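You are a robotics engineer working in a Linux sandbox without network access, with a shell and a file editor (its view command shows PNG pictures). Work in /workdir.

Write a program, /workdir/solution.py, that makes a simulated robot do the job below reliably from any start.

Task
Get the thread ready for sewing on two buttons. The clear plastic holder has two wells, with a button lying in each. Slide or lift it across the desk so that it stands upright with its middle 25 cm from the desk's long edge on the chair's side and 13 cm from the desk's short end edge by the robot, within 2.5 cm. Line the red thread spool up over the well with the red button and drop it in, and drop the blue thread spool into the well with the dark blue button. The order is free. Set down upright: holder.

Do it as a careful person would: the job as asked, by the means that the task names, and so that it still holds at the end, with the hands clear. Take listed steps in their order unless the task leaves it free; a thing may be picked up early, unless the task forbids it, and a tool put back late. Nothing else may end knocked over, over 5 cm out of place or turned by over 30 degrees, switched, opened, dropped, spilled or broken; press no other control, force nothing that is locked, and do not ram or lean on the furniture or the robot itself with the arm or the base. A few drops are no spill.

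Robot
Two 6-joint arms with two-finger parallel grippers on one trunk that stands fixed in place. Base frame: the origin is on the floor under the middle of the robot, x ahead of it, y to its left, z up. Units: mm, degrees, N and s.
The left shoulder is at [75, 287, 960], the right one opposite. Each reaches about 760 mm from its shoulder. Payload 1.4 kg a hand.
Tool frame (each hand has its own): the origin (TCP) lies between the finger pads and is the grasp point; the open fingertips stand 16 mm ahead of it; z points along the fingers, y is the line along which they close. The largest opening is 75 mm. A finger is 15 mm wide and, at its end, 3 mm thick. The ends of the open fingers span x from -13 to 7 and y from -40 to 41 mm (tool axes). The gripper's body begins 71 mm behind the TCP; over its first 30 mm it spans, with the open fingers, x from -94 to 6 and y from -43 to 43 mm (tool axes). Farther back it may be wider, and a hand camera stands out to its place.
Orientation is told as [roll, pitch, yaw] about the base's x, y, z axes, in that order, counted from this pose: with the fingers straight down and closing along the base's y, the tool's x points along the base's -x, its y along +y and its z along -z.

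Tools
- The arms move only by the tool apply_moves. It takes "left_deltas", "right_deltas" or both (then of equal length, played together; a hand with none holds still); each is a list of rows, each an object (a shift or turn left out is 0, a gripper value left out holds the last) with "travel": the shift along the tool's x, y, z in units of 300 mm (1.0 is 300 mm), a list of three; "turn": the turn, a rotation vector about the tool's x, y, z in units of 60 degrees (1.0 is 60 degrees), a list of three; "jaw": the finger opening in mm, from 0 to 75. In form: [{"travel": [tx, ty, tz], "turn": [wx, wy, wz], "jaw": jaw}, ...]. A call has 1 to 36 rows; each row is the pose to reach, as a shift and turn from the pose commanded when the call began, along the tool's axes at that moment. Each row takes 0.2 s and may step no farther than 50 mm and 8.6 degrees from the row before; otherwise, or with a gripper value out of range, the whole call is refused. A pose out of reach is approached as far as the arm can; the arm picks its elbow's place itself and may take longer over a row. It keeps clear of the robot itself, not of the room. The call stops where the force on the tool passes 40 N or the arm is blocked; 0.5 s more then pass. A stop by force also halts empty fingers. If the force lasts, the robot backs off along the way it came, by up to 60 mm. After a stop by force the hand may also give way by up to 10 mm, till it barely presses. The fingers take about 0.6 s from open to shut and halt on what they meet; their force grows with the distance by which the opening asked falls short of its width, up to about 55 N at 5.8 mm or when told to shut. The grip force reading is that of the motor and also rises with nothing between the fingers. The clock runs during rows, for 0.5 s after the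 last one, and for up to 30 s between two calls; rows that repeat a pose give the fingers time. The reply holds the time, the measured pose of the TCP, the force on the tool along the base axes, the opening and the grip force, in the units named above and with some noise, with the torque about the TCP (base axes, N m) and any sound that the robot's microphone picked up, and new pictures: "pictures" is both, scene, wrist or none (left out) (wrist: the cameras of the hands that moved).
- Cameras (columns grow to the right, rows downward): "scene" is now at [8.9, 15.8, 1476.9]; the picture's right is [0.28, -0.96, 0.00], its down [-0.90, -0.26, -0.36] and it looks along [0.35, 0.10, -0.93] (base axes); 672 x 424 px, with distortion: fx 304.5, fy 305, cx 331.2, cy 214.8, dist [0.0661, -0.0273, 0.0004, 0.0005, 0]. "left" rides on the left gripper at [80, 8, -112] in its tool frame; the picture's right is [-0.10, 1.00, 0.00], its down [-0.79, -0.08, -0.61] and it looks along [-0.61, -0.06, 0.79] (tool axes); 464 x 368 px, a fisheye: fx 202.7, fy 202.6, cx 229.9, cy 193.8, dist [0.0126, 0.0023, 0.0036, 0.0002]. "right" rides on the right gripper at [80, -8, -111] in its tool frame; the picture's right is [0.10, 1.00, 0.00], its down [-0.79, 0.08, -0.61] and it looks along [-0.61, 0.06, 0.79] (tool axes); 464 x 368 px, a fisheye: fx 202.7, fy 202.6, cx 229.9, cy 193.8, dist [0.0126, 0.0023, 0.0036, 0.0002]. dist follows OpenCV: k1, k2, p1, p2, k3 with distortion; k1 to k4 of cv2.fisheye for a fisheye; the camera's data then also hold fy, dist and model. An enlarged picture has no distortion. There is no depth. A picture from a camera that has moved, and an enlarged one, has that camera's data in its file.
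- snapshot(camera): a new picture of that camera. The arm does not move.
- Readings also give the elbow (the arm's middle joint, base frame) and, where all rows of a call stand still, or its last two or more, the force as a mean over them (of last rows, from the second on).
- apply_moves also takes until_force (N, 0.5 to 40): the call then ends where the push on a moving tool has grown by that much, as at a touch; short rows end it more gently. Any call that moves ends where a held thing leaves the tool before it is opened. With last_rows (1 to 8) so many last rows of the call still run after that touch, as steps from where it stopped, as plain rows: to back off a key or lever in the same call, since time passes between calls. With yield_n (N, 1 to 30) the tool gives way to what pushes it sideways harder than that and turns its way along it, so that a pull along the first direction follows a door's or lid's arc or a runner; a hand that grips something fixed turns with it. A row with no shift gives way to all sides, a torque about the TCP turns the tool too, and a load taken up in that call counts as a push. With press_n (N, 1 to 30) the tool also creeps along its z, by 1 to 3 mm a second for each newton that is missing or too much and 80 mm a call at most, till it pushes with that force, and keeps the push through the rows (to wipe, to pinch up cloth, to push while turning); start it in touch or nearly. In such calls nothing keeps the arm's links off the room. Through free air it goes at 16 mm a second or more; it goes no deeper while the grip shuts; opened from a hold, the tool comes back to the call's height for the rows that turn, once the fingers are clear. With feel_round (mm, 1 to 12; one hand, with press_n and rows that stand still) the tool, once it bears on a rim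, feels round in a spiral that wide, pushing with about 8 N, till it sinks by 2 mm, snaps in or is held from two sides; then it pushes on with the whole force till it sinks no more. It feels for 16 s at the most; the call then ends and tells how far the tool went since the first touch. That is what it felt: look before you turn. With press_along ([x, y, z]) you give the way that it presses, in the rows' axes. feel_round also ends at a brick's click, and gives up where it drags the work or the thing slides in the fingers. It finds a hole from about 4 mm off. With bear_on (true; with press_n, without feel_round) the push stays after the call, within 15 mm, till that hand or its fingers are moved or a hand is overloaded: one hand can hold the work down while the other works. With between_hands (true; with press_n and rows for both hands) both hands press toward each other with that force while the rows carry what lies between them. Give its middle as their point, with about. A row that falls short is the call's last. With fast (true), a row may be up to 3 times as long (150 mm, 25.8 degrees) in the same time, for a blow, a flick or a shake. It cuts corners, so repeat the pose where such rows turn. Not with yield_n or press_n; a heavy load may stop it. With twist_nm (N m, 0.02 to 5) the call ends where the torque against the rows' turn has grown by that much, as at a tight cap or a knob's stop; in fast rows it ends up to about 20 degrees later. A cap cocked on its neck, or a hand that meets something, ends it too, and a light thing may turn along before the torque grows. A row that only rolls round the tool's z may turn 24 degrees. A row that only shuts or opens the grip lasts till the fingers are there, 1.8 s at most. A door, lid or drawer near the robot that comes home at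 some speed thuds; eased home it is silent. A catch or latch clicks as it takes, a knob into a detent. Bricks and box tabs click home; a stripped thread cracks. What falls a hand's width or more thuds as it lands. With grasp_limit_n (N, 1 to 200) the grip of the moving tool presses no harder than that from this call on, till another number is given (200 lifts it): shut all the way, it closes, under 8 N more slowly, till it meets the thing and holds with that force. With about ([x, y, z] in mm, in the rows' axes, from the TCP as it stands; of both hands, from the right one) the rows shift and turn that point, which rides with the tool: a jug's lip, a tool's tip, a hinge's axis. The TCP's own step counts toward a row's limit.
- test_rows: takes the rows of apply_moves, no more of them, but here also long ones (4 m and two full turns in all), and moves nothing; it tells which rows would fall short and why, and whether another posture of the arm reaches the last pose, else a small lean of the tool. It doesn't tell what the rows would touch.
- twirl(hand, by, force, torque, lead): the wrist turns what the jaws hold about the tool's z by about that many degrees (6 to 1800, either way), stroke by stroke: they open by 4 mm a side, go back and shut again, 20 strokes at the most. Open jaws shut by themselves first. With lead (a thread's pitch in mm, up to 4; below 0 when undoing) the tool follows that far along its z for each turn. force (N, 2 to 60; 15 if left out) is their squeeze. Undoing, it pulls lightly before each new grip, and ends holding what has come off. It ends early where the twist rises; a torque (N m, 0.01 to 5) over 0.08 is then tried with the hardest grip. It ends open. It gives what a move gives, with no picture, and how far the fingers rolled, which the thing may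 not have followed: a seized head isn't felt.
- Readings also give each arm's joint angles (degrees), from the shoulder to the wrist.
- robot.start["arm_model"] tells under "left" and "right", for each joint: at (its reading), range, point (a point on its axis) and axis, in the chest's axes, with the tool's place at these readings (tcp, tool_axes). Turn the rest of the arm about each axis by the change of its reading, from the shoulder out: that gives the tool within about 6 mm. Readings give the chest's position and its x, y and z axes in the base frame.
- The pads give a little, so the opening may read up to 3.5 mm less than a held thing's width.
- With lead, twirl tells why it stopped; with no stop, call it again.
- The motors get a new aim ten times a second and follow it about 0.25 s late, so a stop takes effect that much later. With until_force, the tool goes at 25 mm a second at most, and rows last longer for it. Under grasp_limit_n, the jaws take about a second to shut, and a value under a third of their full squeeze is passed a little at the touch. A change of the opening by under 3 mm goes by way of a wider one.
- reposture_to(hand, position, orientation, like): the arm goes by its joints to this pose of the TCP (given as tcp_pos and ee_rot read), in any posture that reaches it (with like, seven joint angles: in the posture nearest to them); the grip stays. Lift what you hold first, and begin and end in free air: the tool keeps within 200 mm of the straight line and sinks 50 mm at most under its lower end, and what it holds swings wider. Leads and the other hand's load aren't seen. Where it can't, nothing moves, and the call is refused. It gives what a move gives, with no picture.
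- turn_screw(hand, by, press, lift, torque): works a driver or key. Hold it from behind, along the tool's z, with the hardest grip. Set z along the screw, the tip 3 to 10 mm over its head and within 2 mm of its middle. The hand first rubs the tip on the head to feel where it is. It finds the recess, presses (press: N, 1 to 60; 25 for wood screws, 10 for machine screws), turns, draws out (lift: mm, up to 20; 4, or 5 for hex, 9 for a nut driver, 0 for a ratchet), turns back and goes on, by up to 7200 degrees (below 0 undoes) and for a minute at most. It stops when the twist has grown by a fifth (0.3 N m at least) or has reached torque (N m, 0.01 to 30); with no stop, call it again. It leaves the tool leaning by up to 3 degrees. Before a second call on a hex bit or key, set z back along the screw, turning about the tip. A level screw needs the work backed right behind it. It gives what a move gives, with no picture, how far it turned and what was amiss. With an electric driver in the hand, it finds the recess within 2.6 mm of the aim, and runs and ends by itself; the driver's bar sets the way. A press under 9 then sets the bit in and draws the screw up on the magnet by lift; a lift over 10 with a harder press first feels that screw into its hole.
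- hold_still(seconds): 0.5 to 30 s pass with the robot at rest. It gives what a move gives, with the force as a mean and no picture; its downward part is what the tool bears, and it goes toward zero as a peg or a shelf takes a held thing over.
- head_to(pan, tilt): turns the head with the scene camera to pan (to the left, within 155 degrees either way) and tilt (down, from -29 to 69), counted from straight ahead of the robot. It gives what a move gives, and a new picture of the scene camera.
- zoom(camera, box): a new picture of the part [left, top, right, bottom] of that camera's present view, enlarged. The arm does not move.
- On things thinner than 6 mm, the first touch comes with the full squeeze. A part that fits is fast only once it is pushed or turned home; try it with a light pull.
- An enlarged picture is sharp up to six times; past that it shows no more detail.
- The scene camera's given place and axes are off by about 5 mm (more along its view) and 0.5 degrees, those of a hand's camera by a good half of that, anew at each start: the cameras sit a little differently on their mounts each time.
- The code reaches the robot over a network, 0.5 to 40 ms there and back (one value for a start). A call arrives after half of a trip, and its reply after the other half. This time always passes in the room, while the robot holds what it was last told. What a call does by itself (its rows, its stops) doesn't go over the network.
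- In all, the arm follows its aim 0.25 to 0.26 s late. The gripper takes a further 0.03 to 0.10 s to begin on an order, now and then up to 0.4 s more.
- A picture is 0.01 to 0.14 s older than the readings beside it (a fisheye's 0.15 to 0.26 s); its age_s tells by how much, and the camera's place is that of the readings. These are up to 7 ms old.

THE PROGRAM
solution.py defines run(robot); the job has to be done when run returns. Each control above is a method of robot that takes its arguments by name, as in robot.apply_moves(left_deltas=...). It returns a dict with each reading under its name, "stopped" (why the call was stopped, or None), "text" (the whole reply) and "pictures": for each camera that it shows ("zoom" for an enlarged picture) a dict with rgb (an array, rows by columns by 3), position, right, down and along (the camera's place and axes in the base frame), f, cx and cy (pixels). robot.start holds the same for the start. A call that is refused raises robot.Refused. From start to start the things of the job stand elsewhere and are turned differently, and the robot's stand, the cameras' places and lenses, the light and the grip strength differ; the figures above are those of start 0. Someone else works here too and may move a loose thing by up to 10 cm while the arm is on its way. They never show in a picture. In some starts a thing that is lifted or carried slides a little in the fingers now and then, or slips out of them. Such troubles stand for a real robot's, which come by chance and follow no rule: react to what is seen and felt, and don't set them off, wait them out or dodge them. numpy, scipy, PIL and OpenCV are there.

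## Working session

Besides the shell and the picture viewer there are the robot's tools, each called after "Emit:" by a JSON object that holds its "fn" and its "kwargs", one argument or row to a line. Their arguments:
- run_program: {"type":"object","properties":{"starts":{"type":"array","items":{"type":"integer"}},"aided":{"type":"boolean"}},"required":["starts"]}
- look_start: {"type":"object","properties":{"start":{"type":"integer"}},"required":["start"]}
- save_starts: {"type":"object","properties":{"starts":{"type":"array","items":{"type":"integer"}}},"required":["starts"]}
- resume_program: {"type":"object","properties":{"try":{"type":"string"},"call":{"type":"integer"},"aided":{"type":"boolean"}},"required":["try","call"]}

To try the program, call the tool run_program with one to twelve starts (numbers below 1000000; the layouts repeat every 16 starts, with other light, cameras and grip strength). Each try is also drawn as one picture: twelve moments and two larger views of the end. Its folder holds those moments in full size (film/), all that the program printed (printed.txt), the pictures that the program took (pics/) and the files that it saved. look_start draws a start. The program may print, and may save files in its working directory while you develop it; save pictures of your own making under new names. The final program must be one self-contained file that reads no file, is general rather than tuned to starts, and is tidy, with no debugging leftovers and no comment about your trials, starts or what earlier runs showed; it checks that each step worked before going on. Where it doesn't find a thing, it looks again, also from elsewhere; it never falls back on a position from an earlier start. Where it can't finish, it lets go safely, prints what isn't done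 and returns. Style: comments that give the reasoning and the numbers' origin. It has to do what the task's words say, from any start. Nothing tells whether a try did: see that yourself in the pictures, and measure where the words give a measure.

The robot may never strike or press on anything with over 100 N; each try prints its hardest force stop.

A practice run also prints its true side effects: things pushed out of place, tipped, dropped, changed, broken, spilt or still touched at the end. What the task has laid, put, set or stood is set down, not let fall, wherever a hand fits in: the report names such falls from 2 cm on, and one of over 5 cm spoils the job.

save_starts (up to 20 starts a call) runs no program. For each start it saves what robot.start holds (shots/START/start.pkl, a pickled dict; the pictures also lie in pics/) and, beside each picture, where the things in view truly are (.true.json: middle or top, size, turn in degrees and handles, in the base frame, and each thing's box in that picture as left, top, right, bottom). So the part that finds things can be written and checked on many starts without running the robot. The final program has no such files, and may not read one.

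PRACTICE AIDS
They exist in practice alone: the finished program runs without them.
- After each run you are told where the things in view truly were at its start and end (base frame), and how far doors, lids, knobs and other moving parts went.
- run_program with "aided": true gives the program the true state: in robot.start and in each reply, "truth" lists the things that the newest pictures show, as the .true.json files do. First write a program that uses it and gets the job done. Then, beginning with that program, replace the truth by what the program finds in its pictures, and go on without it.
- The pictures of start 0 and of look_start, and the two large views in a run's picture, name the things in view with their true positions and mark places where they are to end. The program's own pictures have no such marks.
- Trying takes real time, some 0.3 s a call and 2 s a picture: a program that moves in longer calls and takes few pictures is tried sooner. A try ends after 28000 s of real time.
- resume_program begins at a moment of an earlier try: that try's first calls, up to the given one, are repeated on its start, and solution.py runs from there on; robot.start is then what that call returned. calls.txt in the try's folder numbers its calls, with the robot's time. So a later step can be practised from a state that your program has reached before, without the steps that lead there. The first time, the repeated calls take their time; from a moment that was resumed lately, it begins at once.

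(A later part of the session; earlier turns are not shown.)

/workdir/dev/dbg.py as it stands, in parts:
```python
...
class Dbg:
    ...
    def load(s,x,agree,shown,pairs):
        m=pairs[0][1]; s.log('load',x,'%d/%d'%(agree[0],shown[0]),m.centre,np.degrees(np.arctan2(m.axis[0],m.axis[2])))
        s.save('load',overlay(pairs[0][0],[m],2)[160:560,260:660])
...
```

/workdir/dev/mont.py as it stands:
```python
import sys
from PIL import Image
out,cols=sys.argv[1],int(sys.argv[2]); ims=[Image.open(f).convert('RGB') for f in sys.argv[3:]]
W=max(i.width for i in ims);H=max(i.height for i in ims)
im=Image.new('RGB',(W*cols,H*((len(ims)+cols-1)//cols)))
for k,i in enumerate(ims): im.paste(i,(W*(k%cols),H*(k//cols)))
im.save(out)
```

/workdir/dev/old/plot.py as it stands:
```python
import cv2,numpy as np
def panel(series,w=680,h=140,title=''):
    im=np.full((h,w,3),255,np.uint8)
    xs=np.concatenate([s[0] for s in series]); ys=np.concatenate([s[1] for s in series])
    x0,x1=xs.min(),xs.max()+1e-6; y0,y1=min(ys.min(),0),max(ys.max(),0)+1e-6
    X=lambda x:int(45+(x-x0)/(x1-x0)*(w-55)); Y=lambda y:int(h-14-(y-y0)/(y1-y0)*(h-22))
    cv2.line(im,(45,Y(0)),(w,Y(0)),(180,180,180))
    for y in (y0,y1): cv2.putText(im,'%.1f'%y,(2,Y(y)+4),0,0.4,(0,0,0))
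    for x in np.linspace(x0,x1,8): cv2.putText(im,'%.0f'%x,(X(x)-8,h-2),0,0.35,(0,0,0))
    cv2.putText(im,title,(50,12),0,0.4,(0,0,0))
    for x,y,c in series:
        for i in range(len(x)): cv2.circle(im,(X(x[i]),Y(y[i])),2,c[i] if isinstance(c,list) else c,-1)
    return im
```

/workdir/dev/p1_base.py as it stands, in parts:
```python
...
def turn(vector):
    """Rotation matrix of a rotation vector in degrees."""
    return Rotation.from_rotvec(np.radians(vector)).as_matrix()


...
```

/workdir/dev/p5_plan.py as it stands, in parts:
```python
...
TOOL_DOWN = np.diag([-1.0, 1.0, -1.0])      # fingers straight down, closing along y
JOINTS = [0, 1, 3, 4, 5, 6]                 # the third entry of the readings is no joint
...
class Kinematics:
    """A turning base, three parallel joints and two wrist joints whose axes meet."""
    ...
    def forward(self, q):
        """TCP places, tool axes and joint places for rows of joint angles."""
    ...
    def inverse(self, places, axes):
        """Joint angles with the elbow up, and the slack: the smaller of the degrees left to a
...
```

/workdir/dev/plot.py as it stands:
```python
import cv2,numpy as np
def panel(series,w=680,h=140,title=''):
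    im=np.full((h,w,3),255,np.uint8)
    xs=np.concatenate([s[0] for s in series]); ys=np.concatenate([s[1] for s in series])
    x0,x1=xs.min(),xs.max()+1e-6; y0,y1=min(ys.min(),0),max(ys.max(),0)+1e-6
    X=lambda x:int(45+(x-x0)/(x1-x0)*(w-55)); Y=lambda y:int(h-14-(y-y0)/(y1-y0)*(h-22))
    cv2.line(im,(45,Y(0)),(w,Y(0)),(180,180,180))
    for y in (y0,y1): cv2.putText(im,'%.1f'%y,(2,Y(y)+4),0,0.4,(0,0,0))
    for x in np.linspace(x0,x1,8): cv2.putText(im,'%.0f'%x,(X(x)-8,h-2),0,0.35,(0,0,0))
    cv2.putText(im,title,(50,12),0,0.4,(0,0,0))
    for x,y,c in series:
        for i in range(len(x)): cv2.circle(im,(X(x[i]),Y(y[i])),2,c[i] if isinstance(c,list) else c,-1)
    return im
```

Emit:
{"fn": "run_program", "kwargs": {
  "starts": [0],
  "aided": true
}}

```text
start 0: the program ran to its end; ended at 489 s after 305 calls; force stops 0; side effects: none; picture: runs/008_start0/film.png
truly, at the start (base frame, mm): case holder middle [500.0, -86.0, 787.0], turned -45.0 degrees; sewing desk right end top [474.0, 163.0, 735.0], turned -45.0 degrees; thread spool middle [460.0, 177.0, 750.0], turned -60.0 degrees; case holder first cell top [479.0, -65.0, 739.0], turned -45.0 degrees; thread spool middle [552.0, 85.0, 750.0], turned -60.0 degrees; case holder second cell top [521.0, -106.0, 739.0], turned -45.0 degrees; coat button middle [479.0, -65.0, 741.0], turned -45.0 degrees
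truly, at the end (base frame, mm): case holder middle [429.0, 35.0, 787.0], turned -45.0 degrees; sewing desk right end top [474.0, 163.0, 735.0], turned -45.0 degrees; thread spool middle [408.0, 69.0, 770.0], turned -7.0 degrees; case holder first cell top [408.0, 55.0, 739.0], turned -45.0 degrees; thread spool middle [516.0, 116.0, 750.0], turned -91.0 degrees; case holder second cell top [450.0, 14.0, 739.0], turned -45.0 degrees; handwheel middle [653.0, 335.0, 957.0], turned to -0.0 degrees (shut 0.0, open 360.0); bobbin winder latch middle [672.0, 354.0, 1027.0], slid to 0.0 (shut 0.0, open 7.0); bobbin winder shaft middle [691.0, 373.0, 1023.0], turned to -0.0 degrees (shut 0.0, open 360.0); sewing machine power switch middle [641.0, 360.0, 821.0], slid to -0.0 (shut 0.0, open 10.0)
truly, parts that move: handwheel turns from 0 (shut) to 360 (open) degrees: -0 at the start, -0 to -0 on the way, -0 at the end; bobbin winder latch slides from 0 (shut) to 7 (open) mm: 0 at the start, 0 to 0 on the way, 0 at the end; sewing machine power switch slides from 0 (shut) to 10 (open) mm: -0 at the start, -0 to -0 on the way, -0 at the end; bobbin winder shaft turns from 0 (shut) to 360 (open) degrees: -0 at the start, -0 to -0 on the way, -0 at the end; dot stitch key slides from 0 (shut) to 2 (open) mm: -0 at the start, -0 to -0 on the way, -0 at the end; button stitch key slides from 0 (shut) to 2 (open) mm: -0 at the start, -0 to -0 on the way, -0 at the end; cross stitch key slides from 0 (shut) to 2 (open) mm: -0 at the start, -0 to -0 on the way, -0 at the end; speed slider slides from 0 (shut) to 58 (open) mm: 0 at the start, 0 to 0 on the way, 0 at the end
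Giving up: the hand's camera doesn't show the thing where it was.
Not done: the blue spool isn't seen in the well with its button.
```

```bash
cd /workdir/runs/008_start0; grep -v -E "TRUTH|blob|in holder|holder search" dbg.txt | awk '$1<=165' | cut -c1-170 | sed 's/  */ /g'
```

```text
 0 0.0 travel left [-25. 0. 90. 80. 90. -25.] lean 0 spare 0.00
 1 3.2 travel right [-25. 0. 90. 80. 90. -25.] lean 0 spare 0.00
 6 6.0 survey desk [159.6 120.3] -44.84 holder [[390.7 92.4] -44.56] red side -1 buttons [red blue] loaded {} spools [[red [176.5 250.1] 69.17] [blue [307.3 250.1] 66
 6 6.0 grasp r c0.3 h45 t20 r0 slack38 open34 [499.6 -91.9 822.2]
 6 6.0 path [[428.5 36.2 735. ]]
 6 6.0 travel right [ 24.7 41.8 63.9 55.6 83. -19.6] lean 0 spare 24.00
 8 15.5 mount [2.1 2.1 3.2] [65.] [72.]
 8 15.5 fix r [-1.2 1.9 -4.7] [-0.9 -8.1 1.7] tgt [1.6 2. 0.1 0. ] D57/57 S32/32 S32/32 H84/84 B20/20 B9/20
 8 15.5 grasp r c0.0 h45 t20 r-0 slack39 open34 [501.2 -89.9 822.2]
 12 20.9 fix r [-1.1 2. -4.5] [-1.1 -7.2 0.7] tgt [ 0.1 0. -0.2 0. ] D49/49 S32/32 S17/17 H81/81 B20/20 B12/20
 12 20.9 grasp r c0.0 h45 t20 r0 slack39 open34 [501.3 -89.8 822.2]
 18 30.5 fix r [-1.1 2.3 -4.4] [-1.6 -7.6 0.4] tgt [-0. 0. 0.3 0. ] D44/44 S30/32 S0/0 H50/69 B20/20 B12/20
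 18 30.5 miss [-0.1 1. 0.6] False
 19 34.5 pinch width 2.60 33.40
 20 34.5 fix r [-1.1 2.1 -4.4] [-1.6 -8. 2. ] tgt [ 0.5 2.5 -0.8 0. ] D43/43 S30/32 S28/32 H64/71 B8/20 B9/20
 26 42.6 carry [ 1.9 -2.2 14.7] 2.60 [3.10 1.80 -2.10]
 27 45.0 carry [ 2.1 0.4 14.7] 2.60 [2.60 1.70 -1.70]
 28 47.1 carry [-2.8 -1.4 14.7] 2.60 [-2.10 -4.20 -1.60]
 38 57.9 touch right height 19.90
 38 57.9 set down [1.9 1.7 0.6] 2.60
 43 62.5 travel right [-25. 0. 90. 80. 90. -25.] lean 0 spare 12.32
 48 67.9 survey desk [159.7 120.4] -44.85 holder [[255.1 126.9] -44.49] red side -1 buttons [red blue] loaded {} spools [[red [176.5 250.1] 69.18] [blue [307.3 249.7] 65
 48 67.9 grasp l c1.4 h69 t-32 r0 slack33 open48 [462.5 177. 756.7]
 48 67.9 travel left [ 0.8 48.4 68.8 74.9 60.1 66.7] lean 12 spare -1.12
 50 75.3 mount [-1.3 1.6 1.8] [68.] [72.]
 50 75.3 fix l [-2.2 -1.6 -0.1] [3.7 0.8 6.4] tgt [-0.2 0.2 -0.2 0.3] D56/60 S32/32 S32/32 H80/96 B20/20 B14/20
 50 75.3 grasp l c1.0 h69 t-32 r0 slack32 open48 [462.3 177.1 756.7]
 52 78.2 fix l [-2.4 -1.6 -0.2] [4.5 0.6 6.2] tgt [-0.1 -0.1 -0.1 0.4] D26/33 S32/32 S32/32 H76/78 B20/20 B20/20
 52 78.2 grasp l c0.9 h69 t-32 r0 slack32 open48 [462.3 177. 756.7]
 54 80.7 fix l [-2.3 -1.5 -0.2] [ 4.7 -0. 6.3] tgt [0.2 0. 0.1 0.7] D19/24 S32/32 S32/32 H43/44 B20/20 B17/20
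 54 80.7 grasp l c1.0 h69 t-32 r0 slack33 open48 [462.4 177. 756.7]
 59 86.6 fix l [-2.1 -1.8 -0.4] [ 4.7 -0.3 6.4] tgt [-0.1 0.1 -0. 0.5] D13/13 S32/32 S32/32 H32/32 B20/20 B17/20
 59 86.6 miss [0.3 0.2 2.1] False
 60 89.0 spool width 28.90 31.70
 63 91.7 load [ 0.8 -0.1 -0.4 -1. 0.1] 18/18 [ 1.6 -0.1 5.4] 57.35
 63 91.7 grasp l c0.9 h40 t57 r0 slack23 open44 [406.1 48.8 860.6]
 64 94.4 travel left [ 52.2 37.4 77.8 71.5 147.1 94.7] lean 8 spare 6.83
 66 99.6 load [ 1.1 0.1 0.4 -3.2 0.1] 16/16 [1.9 0.1 6.2] 55.09
 66 99.6 fix l [-1.2 2.2 0.3] [-0.9 2.8 -5.5] tgt [-0.2 1.6 1.3 0. ] D17/18 S27/32 H74/79 B11/14 B15/20
 68 102.1 load [ 1. -0.2 0.3 -2.8 -0. ] 15/17 [ 1.8 -0.2 6. ] 55.48
 68 102.1 fix l [-0.3 2.5 0.5] [-0.3 2.6 -4.3] tgt [ 0.5 1.1 -2.2 0. ] D12/17 S31/32 H69/73 B20/20 B19/20
 75 110.8 load [ 0.7 0.1 0.5 -2.1 0. ] 16/18 [1.5 0.1 6.3] 56.18
 75 110.8 fix l [-0.3 2.5 -0.4] [ 0.2 2.9 -5.8] tgt [ 0.8 0.3 -0.3 0. ] D17/18 S29/32 H75/78 B20/20 B17/20
 75 110.8 release miss [ 0.8 -1.1 0.5] 1.12 False
 80 115.6 travel left [-25. 0. 90. 80. 90. -25.] lean 0 spare 8.84
 85 120.6 survey desk [159.7 120.4] -44.85 holder [[254.9 127.3] -44.93] red side -1 buttons [blue] loaded {'red': -1} spools [[blue [307.2 249.8] 66.09]] clutter 357
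 85 120.6 grasp l c3.6 h74 t-32 r-8 slack16 open48 [553.3 85.1 760.3]
 85 120.6 travel left [10.3 55. 54.6 63.4 58.2 83.7] lean 0 spare -1.40
 87 128.4 fix l [-1.8 -0.7 -0.9] [1.3 2.4 5.5] tgt [-0.6 0.5 1.1 -2.8] D52/58 S31/32 H79/84 B17/20
 87 128.4 grasp l c3.4 h75 t-32 r-8 slack13 open48 [552.6 85.5 760.3]
 89 131.3 fix l [-2. -0.8 -0.8] [1.5 2.2 5.6] tgt [-0. 0.2 1.1 -3.3] D24/26 S32/32 H79/79 B17/20
 89 131.3 grasp l c3.1 h76 t-32 r-8 slack15 open48 [552.5 85.7 760.3]
 91 133.7 fix l [-1.9 -0.9 -0.7] [2. 2.5 6.4] tgt [ 0.3 0.6 0.5 -3.1] D3/3 S31/32 H50/50 B16/20
 91 133.7 grasp l c3.0 h77 t-32 r-8 slack15 open48 [552.7 86.3 760.3]
 96 140.1 touch left height 31.71
 97 140.1 fix l [-1.7 -1. -0.7] [1.9 2.8 6.5] tgt [ 0.5 0. 0.2 -3.1] D0/0 S32/32 H44/44 B17/20
 97 140.1 miss [ 0.6 0.7 -32.3] True
 97 140.1 TROUBLE the fingers don't get to their place
 99 143.8 travel left [-25. 0. 90. 80. 90. -25.] lean 4 spare 8.71
104 149.0 survey desk [159.7 120.4] -44.85 holder [[255. 127.2] -45.16] red side -1 buttons [blue] loaded {'red': -1} spools [[blue [307.2 250.2] 68.13]] clutter 358
104 149.0 grasp l c3.8 h76 t-32 r-8 slack14 open48 [553.5 85.3 760.3]
104 149.0 travel left [10.5 56.5 53.9 64.6 59.2 86.8] lean 0 spare 0.87
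106 156.8 fix l [-1.9 -0.6 -0.9] [1.5 2. 5.9] tgt [-0.5 0.3 0.4 -3.2] D55/62 S32/32 H77/84 B17/20
106 156.8 grasp l c3.0 h77 t-32 r-8 slack15 open48 [552.9 85.6 760.3]
108 159.4 fix l [-1.7 -0.8 -0.8] [1. 1.8 6. ] tgt [-0.5 0.2 0.1 -3. ] D24/24 S32/32 H76/76 B16/20
108 159.4 grasp l c2.9 h77 t-32 r-8 slack15 open48 [552.4 85.8 760.3]
110 161.6 fix l [-1.8 -0.9 -0.8] [0.9 1.5 7.2] tgt [ 0.4 0.7 0.5 -3.2] D4/4 S32/32 H51/51 B18/20
110 161.6 grasp l c2.9 h77 t-32 r-8 slack15 open48 [552.8 86.5 760.3]
115 167.6 fix l [-1.4 -1.3 -0.6] [1. 1.6 7.9] tgt [ 0.4 0.5 -0. -3.3] D0/0 S32/32 H29/29 B15/20
115 167.6 miss [-1.6 0.6 -2.3] False
116 169.9 spool width 29.40 32.00
119 172.7 load [-1.7 -0.3 3. 0.6 -0.7] 31/31 [-3.6 -0.3 13.7] 60.30
119 172.7 grasp l c0.9 h30 t60 r0 slack29 open44 [438.9 3.3 860.1]
120 175.3 travel left [ 52.9 41.8 72.3 56.6 149.5 77.1] lean 8 spare 9.52
122 180.7 load [-0.2 -1. 3.1 -0.1 -0.9] 18/25 [-2.1 -1. 13.8] 59.61
122 180.7 fix l [ 0.1 -2.5 -2.1] [-1.3 -0.6 7. ] tgt [ 0.7 0.4 -0.2 0. ] D6/7 H27/59 B0/0
122 180.7 TROUBLE the hand's camera doesn't show the thing where it was
122 180.7 travel left [10.4 61.7 41.9 70.6 59.4 88. ] lean 8 spare 17.02
127 187.7 survey desk [159.7 120.4] -44.85 holder [[254.8 127.3] -45.01] red side -1 buttons [blue] loaded {'red': -1} spools [[blue [389.1 346.3] 61.58]] clutter 358
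128 187.7 load [-2.3 -0.2 3.4 0.3 -0.8] 32/32 [-4.2 -0.2 14.2] 60.00
128 187.7 grasp l c1.0 h30 t60 r0 slack29 open44 [438.3 3.1 860.1]
128 187.7 travel left [ 52.9 41.8 72.2 56.8 149.2 77.1] lean 8 spare 19.08
130 196.9 load [-1. 0.3 4.7 2.1 -0.6] 19/31 [-2.9 0.3 15.4] 61.79
130 196.9 fix l [-0.3 -1.2 -1.9] [1.5 0.6 8.8] tgt [ 0.1 0. -0.2 0. ] D7/7 H23/57 B0/0
130 196.9 TROUBLE the hand's camera doesn't show the thing where it was
130 196.9 travel left [10.4 61.7 41.9 70.6 59.4 88. ] lean 8 spare 14.06
135 203.8 survey desk [159.7 120.4] -44.85 holder [[254.8 127.1] -45.17] red side -1 buttons [blue] loaded {'red': -1} spools [[blue [387.4 344.4] 59.95]] clutter 358
136 203.8 load [-2.6 -0.2 4.1 0.2 -0.9] 30/31 [-4.5 -0.2 14.8] 59.86
136 203.8 grasp l c1.0 h30 t60 r0 slack29 open44 [437.6 2.6 860.2]
136 203.8 travel left [ 53. 41.8 72. 57.1 149. 77.3] lean 8 spare 17.39
138 214.2 load [-1. 0. 4.6 2.3 -0.7] 19/26 [-2.9 0. 15.3] 61.92
138 214.2 fix l [-0.2 -0.4 -2.3] [1.9 0.1 7.3] tgt [ 0.1 0. -0.2 0. ] D7/7 H23/58 B0/0
138 214.2 TROUBLE the hand's camera doesn't show the thing where it was
138 214.2 travel left [ 6.6 48.2 69.3 58.9 59.1 83.6] lean 8 spare 4.16
146 230.8 touch left height 27.10
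151 235.8 travel left [-25. 0. 90. 80. 90. -25.] lean 0 spare 9.01
156 241.0 survey desk [159.7 120.4] -44.85 holder [[255. 127.2] -45.24] red side -1 buttons [blue] loaded {'red': -1} spools [[blue [258.4 251. ] 77.35]] clutter 360
156 241.0 grasp l c1.6 h77 t-32 r0 slack19 open48 [520.8 120. 756.7]
156 241.0 travel left [ 7.2 59.4 49.4 75.7 59.4 84.4] lean 4 spare -0.07
159 249.9 fix l [-2. -1.1 -0.6] [2.4 0.8 6.6] tgt [-1.2 0.2 0.6 -3.1] D41/49 S32/32 H72/84 B20/20
159 249.9 grasp l c1.1 h78 t-32 r0 slack21 open48 [519.5 120.2 756.7]
161 252.5 fix l [-1.9 -1. -0.6] [2.8 0.7 6.4] tgt [ 0.1 0.1 0.3 -3.1] D33/40 S32/32 H75/75 B17/20
161 252.5 grasp l c1.0 h78 t-32 r-0 slack22 open48 [519.6 120.3 756.7]
163 254.7 fix l [-2. -1.1 -0.6] [3.1 0.9 7.1] tgt [ 0.3 0. 0. -3.3] D24/26 S32/32 H52/55 B17/20
163 254.7 grasp l c0.9 h78 t-32 r0 slack22 open48 [519.9 120.3 756.7]
```

```bash
cd /workdir/runs/008_start0; python3 - <<'EOF'
import pickle,numpy as np
np.set_printoptions(precision=1,suppress=True)
S=pickle.load(open('states.pkl','rb')); R=pickle.load(open('replies.pkl','rb'))
for n,side,lag,drag in S:
    if 86<=n<=97 or 108<=n<=115 or 139<=n<=147 or 21<=n<=39: print(n,side[0],lag,round(drag,1),R[n-1][2][side+'_tcp_pos'],R[n-1][2][side+'_force'])
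EOF
awk '$1>=143 && $1<=150' dbg.txt | grep TRUTH | cut -c1-150; python3 /workdir/dev/mont.py /tmp/m.png 3 d066_fix.jpg d075_fix.jpg d122_fix.jpg d130_fix.jpg d076_shot.jpg d077_shot.jpg 2>/dev/null || python3 /workdir/dev/mont.py /tmp/m.png 2 d066_fix.jpg d075_fix.jpg d122_fix.jpg d130_fix.jpg
```

```text
21 r [5.3 1.  9.3] 7.9 [495.6, -85.9, 821.3] [-2.2, -1.7, -2.4]
22 r [ 7.   2.  13.3] 7.9 [499.6, -84.7, 825.2] [2.2, 1.5, -2.1]
23 r [ 6.6  2.2 14.7] 7.9 [502.3, -83.8, 828.4] [1.0, 0.2, -4.1]
26 r [ 4.7  4.4 12. ] 7.9 [479.1, -45.2, 833.3] [3.1, 1.8, -2.1]
27 r [2.6 4.  9.3] 7.9 [454.1, -2.2, 833.3] [2.6, 1.7, -1.7]
28 r [5.3 5.5 6.6] 7.9 [424.1, 36.4, 833.3] [-2.1, -4.2, -1.6]
29 r [4.9 4.6 3.5] 7.9 [427.3, 38.7, 836.4] [-4.8, -4.5, -1.9]
30 r [4.  4.3 3.8] 7.9 [427.8, 38.3, 833.5] [-4.3, -3.5, -2.1]
31 r [ 2.3  2.2 -0.2] 7.9 [429.5, 40.4, 828.7] [1.4, 0.8, 0.9]
32 r [2.3 2.5 0.6] 7.9 [427.8, 38.0, 822.9] [-0.2, -1.0, -1.3]
33 r [ 1.6  2.2 -1.5] 7.9 [428.5, 38.6, 820.0] [0.2, 1.2, 1.5]
34 r [ 0.6  2.3 -6. ] 7.9 [428.8, 38.2, 819.5] [-2.9, -1.7, 2.6]
35 r [  0.4   1.5 -10.8] 7.9 [428.0, 39.1, 819.3] [1.2, 1.2, 4.0]
36 r [  0.5   0.4 -15.5] 7.9 [427.7, 39.4, 819.0] [-1.1, -0.4, 6.1]
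37 r [ -0.5  -0.6 -20. ] 7.9 [428.8, 39.3, 818.5] [1.4, 0.9, 7.8]
38 r [ -0.5  -0.8 -10.6] 7.9 [428.8, 39.5, 819.2] [-0.8, -0.7, 4.0]
86 l [-0.4 -2.4 -3.4] 3.5 [536.1, 89.5, 898.2] [-2.3, 1.4, 1.3]
88 l [-0.3 -1.8 -5.4] 3.5 [542.2, 85.1, 826.1] [-3.5, 1.0, 0.9]
90 l [-2.1 -1.  -5.2] 5.4 [548.2, 83.9, 790.1] [0.1, 0.0, 1.3]
92 l [ 1.1 -2.   3.6] 5.2 [542.7, 86.0, 781.0] [-1.1, 0.1, -0.8]
93 l [ 1.8 -3.5  9. ] 0.0 [544.7, 86.6, 783.0] [12.5, -1.1, -3.9]
94 l [ 1.5 -2.8  7.7] 0.0 [545.9, 84.5, 790.0] [8.6, -1.4, -3.4]
95 l [-1.9 -1.1 -7.8] 0.0 [550.9, 82.8, 785.9] [0.0, -0.1, 1.4]
96 l [-1.8 -1.2 -2.1] 0.0 [550.8, 82.9, 786.0] [-1.3, 0.7, 0.7]
109 l [ 1.3 -2.1 -3.2] 2.9 [548.0, 84.8, 790.2] [-6.0, 0.6, 2.6]
111 l [-0.9 -0.7 -4. ] 3.2 [550.6, 84.3, 779.0] [-6.5, 0.1, 0.3]
112 l [-0.6  0.6 -5. ] 4.0 [549.8, 84.2, 767.7] [-6.2, 0.9, 0.6]
113 l [-1.4  1.5 -6.3] 5.0 [552.3, 84.1, 757.1] [-7.5, -0.8, 1.7]
114 l [-3.3  1.8 -7.8] 6.3 [553.8, 84.7, 754.6] [0.7, 0.0, 0.7]
139 l [ 1.2  0.  -3.2] 6.3 [510.5, 123.9, 885.3] [-5.1, -0.6, -0.7]
140 l [-1.   0.1 -4.8] 6.3 [514.0, 123.8, 778.7] [0.4, 0.2, 1.6]
141 l [-0.6  0.2 -3.9] 4.8 [511.3, 123.9, 771.8] [-2.7, 0.5, 1.5]
142 l [-0.6  1.  -4.3] 4.8 [511.8, 123.1, 766.2] [5.1, -0.1, -0.9]
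143 l [ 0.3  0.5 -5.3] 4.8 [510.8, 124.4, 761.2] [-2.8, -1.6, 2.0]
144 l [  0.6   1.  -10.1] 4.8 [511.5, 123.4, 760.0] [-0.5, 0.5, 2.2]
145 l [  0.8   2.6 -15.3] 4.8 [511.5, 122.3, 759.2] [-1.4, 1.1, 3.7]
146 l [ 0.8  2.7 -7.3] 4.8 [511.5, 122.2, 759.7] [1.3, 0.8, 1.3]
143 227.3 TRUTH case h[429, 35, 787] y-45.0 t0 thread[408, 69, 770] y-7.0 t168 thread[511, 123, 754] y27.0 t97
144 228.3 TRUTH case h[429, 35, 787] y-45.0 t0 thread[408, 69, 770] y-7.0 t168 thread[512, 122, 753] y26.0 t96
145 229.2 TRUTH case h[429, 35, 787] y-45.0 t0 thread[408, 69, 770] y-7.0 t168 thread[513, 122, 753] y21.0 t96
146 230.8 TRUTH case h[429, 35, 787] y-45.0 t0 thread[408, 69, 770] y-7.0 t168 thread[513, 122, 753] y21.0 t95
149 232.3 TRUTH case h[429, 35, 787] y-45.0 t0 thread[408, 69, 770] y-7.0 t168 thread[517, 120, 750] y169.0 t90
```

View /tmp/m.png

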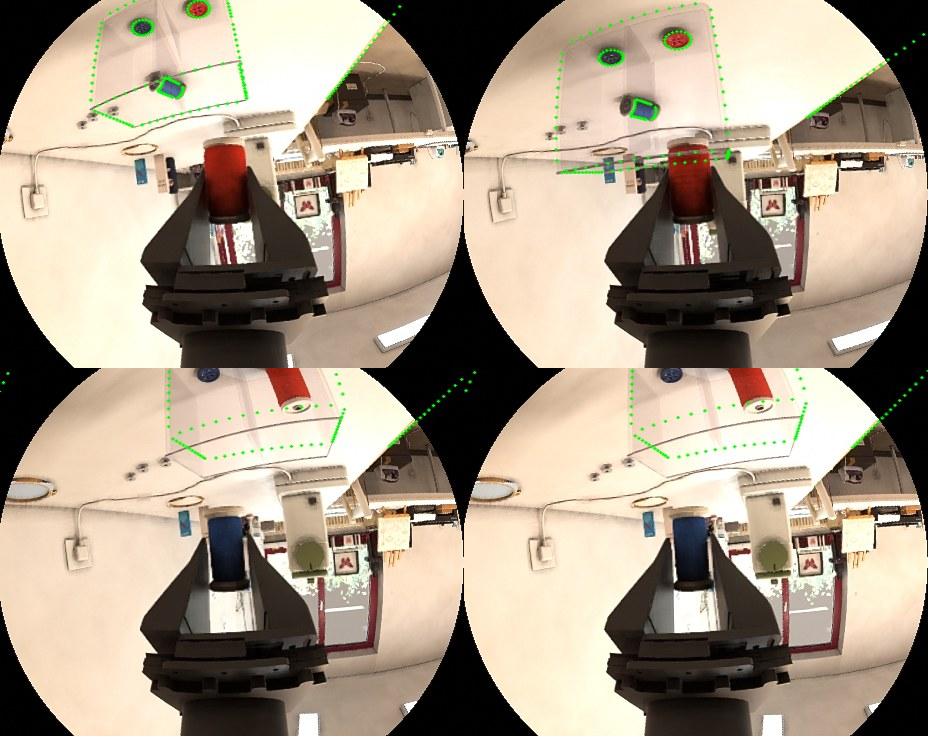

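```bash
cd /workdir/dev; cat > lagj.py <<'EOF'
import sys,pickle,numpy as np
from p5_plan import *
np.set_printoptions(precision=2,suppress=True,linewidth=200)
run=sys.argv[1]; a0,a1=int(sys.argv[2]),int(sys.argv[3])
start=pickle.load(open('/workdir/shots/0/start.pkl','rb')) if not __import__('os').path.exists(f'/workdir/runs/{run}/start.pkl') else pickle.load(open(f'/workdir/runs/{run}/start.pkl','rb'))
R=pickle.load(open(f'/workdir/runs/{run}/replies.pkl','rb'))
def rp(r,s): return np.array(r[s+'_tcp_pos']),Rotation.from_euler("xyz",r[s+'_ee_rot'],degrees=True).as_matrix()@TOOL_DOWN
for s in ('left','right'):
    K=Kinematics(start,s); p,a=rp(start,s); qc0=qr0=np.zeros(6)
    for n,(name,args,r) in enumerate(R,1):
        if name=='apply_moves' and s+'_deltas' in args:
            d=args[s+'_deltas'][-1]
            p,a=p+a@np.array(d.get('travel',[0,0,0]))*300, a@turn(np.array(d.get('turn',[0,0,0]))*60)
            qc=K.inverse(p[None],a[None])[0][0]; qr=np.array(r[s+'_joint angles'])[JOINTS]
            if a0<=n<=a1: print(n,len(args[s+'_deltas']),'dcmd',qc-qc0,'dread',qr-qr0,'lag',qc-qr)
            qc0,qr0=qc,qr
EOF
python3 lagj.py 008_start0 88 96;  python3 lagj.py 008_start0 109 114; python3 -c "
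import pickle; R=pickle.load(open('/workdir/runs/008_start0/replies.pkl','rb')); print(R[91][2]['text'][:900])"
```

```text
88 8 dcmd [ 0.4   9.14 -0.76 -5.69  0.51  2.17] dread [ 0.3  8.9 -0.4 -5.9 -0.1  1.9] lag [ 0.26  0.91 -0.51  0.01  0.07  0.38]
90 6 dcmd [ 0.15  3.66  0.78 -4.99  0.89  1.51] dread [ 0.1  4.3 -0.1 -4.6  0.5  1.6] lag [ 0.31  0.27  0.38 -0.38  0.46  0.29]
92 2 dcmd [ 0.   -1.04  2.05 -1.15  0.29  0.38] dread [ 0.1 -0.1  1.9 -1.   0.6  0.4] lag [ 0.21 -0.66  0.53 -0.53  0.15  0.27]
93 2 dcmd [-0.01 -0.85  0.11 -0.26 -0.24 -0.06] dread [-0.2 -0.4  0.5 -0.6 -0.1  0. ] lag [ 0.4  -1.11  0.14 -0.19  0.01  0.2 ]
94 2 dcmd [ 0.09 -0.49 -0.27  0.35 -0.17 -0.06] dread [ 0.2 -0.8  0.   0.1  0.   0. ] lag [ 0.29 -0.8  -0.13  0.06 -0.16  0.14]
95 6 dcmd [-0.1   2.75 -0.72 -1.85 -0.25 -0.15] dread [ 0.1  0.4  0.3 -2.4  0.   0.1] lag [ 0.09  1.55 -1.15  0.61 -0.41 -0.12]
96 2 dcmd [ 0.   -0.64 -0.11  0.75  0.    0.  ] dread [0. 0. 0. 0. 0. 0.] lag [ 0.09  0.91 -1.26  1.36 -0.41 -0.12]
109 6 dcmd [-0.13  4.61 -1.09 -3.54 -0.36 -0.05] dread [-0.1  4.9 -1.6 -3.3 -0.5  0. ] lag [ 0.05  0.9  -0.73 -0.3  -0.51  0.43]
111 5 dcmd [-0.06  1.18  0.41 -1.62  0.25  0.39] dread [ 0.   1.5 -0.3 -1.8  0.   0.5] lag [-0.01  0.58 -0.02 -0.11 -0.26  0.32]
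112 5 dcmd [-0.05  1.51 -0.29 -0.79  0.25 -0.02] dread [ 0.   1.3  0.2 -1.   0.1  0.4] lag [-0.06  0.79 -0.51  0.09 -0.1  -0.1 ]
113 5 dcmd [-0.07  2.07 -1.52 -0.42  0.26 -0.48] dread [ 0.   2.1 -2.1  0.   0.2 -0.3] lag [-0.13  0.76  0.07 -0.33 -0.04 -0.28]
114 2 dcmd [-0.09  0.27  0.45 -0.78 -0.03 -0.2 ] dread [-0.1  0.1  0.6 -1.2  0.  -0.1] lag [-0.12  0.93 -0.09  0.1  -0.07 -0.37]
time: 135.3
left_tcp_pos: [542.7, 86.0, 781.0]
left_ee_rot: [-6.4, 30.0, 74.1]
left_force: [-1.1, 0.1, -0.8]
left_wrist_torque: [-0.05, 0.03, -0.02]
left_width: 48.1
left_grip_force: 0.1
left_joint angles: [10.6, 67.4, 0.0, 56.1, 52.1, 59.7, 87.5]
left_elbow: [320.0, 251.1, 1061.6]
right_tcp_pos: [296.8, -429.2, 1037.3]
right_ee_rot: [-4.2, -9.2, 0.3]
right_force: [0.4, 0.1, 0.0]
right_wrist_torque: [0.02, -0.02, 0.0]
right_width: 33.7
right_grip_force: 0.0
right_joint angles: [-24.8, 0.2, 0.0, 90.5, 79.3, 89.9, -24.7]
right_elbow: [79.7, -311.4, 1223.1]
left joints allow a turn about the tool's z of: [60.0, -30.0]
chest position: [-0.0, 0.1, 960.0]
chest axes: [[1.0, 0.0, 0.0], [0.0, 1.0, 0.0], [0.0, 0.0, 1.0]]
head pan, tilt: [-0.1, 60.0]
```

```bash
cd /workdir/dev; cat > lagm.py <<'EOF'
import sys,pickle,numpy as np
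from p5_plan import *
from plot import *
np.set_printoptions(precision=2,suppress=True,linewidth=200)
run=sys.argv[1]
start=pickle.load(open('/workdir/shots/0/start.pkl','rb'))
R=pickle.load(open(f'/workdir/runs/{run}/replies.pkl','rb'))
def rp(r,s): return np.array(r[s+'_tcp_pos']),Rotation.from_euler("xyz",r[s+'_ee_rot'],degrees=True).as_matrix()@TOOL_DOWN
for s in ('left',):
    K=Kinematics(start,s); p,a=rp(start,s); qc0=qr0=K.inverse(p[None],a[None])[0][0]; rows=[]; fk=[]
    for n,(name,args,r) in enumerate(R,1):
        if name=='apply_moves' and s+'_deltas' in args and 'travel' in args[s+'_deltas'][-1]:
            ds=args[s+'_deltas']
            P=np.array([p+a@np.array(d['travel'])*300 for d in ds]); A=np.array([a@turn(np.array(d['turn'])*60) for d in ds]); p,a=P[-1],A[-1]
            Q=np.vstack([qc0,K.inverse(P,A)[0]]); qc=Q[-1]; pr,ar=rp(r,s); qr=K.inverse(pr[None],ar[None])[0][0]
            fk.append(K.forward(np.array(r[s+'_joint angles'])[JOINTS][None])[0][0]-pr)
            rows.append((n,qc-qc0,qr-qr0,qc-qr,qc0-qr0,len(ds),Q)); qc0,qr0=qc,qr
    print('fk diff',np.mean(fk,0),np.std(fk,0))
    rows=[r for r in rows if r[5]<9]
    dc,dr,lag,lag0=[np.array([r[k] for r in rows]) for k in (1,2,3,4)]
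    P=[panel([(np.clip(dr[:,j],-4,4),np.clip(lag[:,j],-2,2),(0,0,255))],450,220,f'j{j} lag vs dread') for j in range(6)]
    P+=[panel([(np.clip((lag0+dc)[:,j],-4,4),np.clip(dr[:,j],-4,4),(255,0,0))],450,220,f'j{j} dread vs cmd-read0') for j in range(6)]
    cv2.imwrite('/tmp/lag.png',np.vstack([np.hstack(P[i:i+3]) for i in range(0,12,3)]))
EOF
python3 lagm.py 008_start0
```

```text
fk diff [0.04 0.13 0.09] [0.23 0.25 0.29]
```

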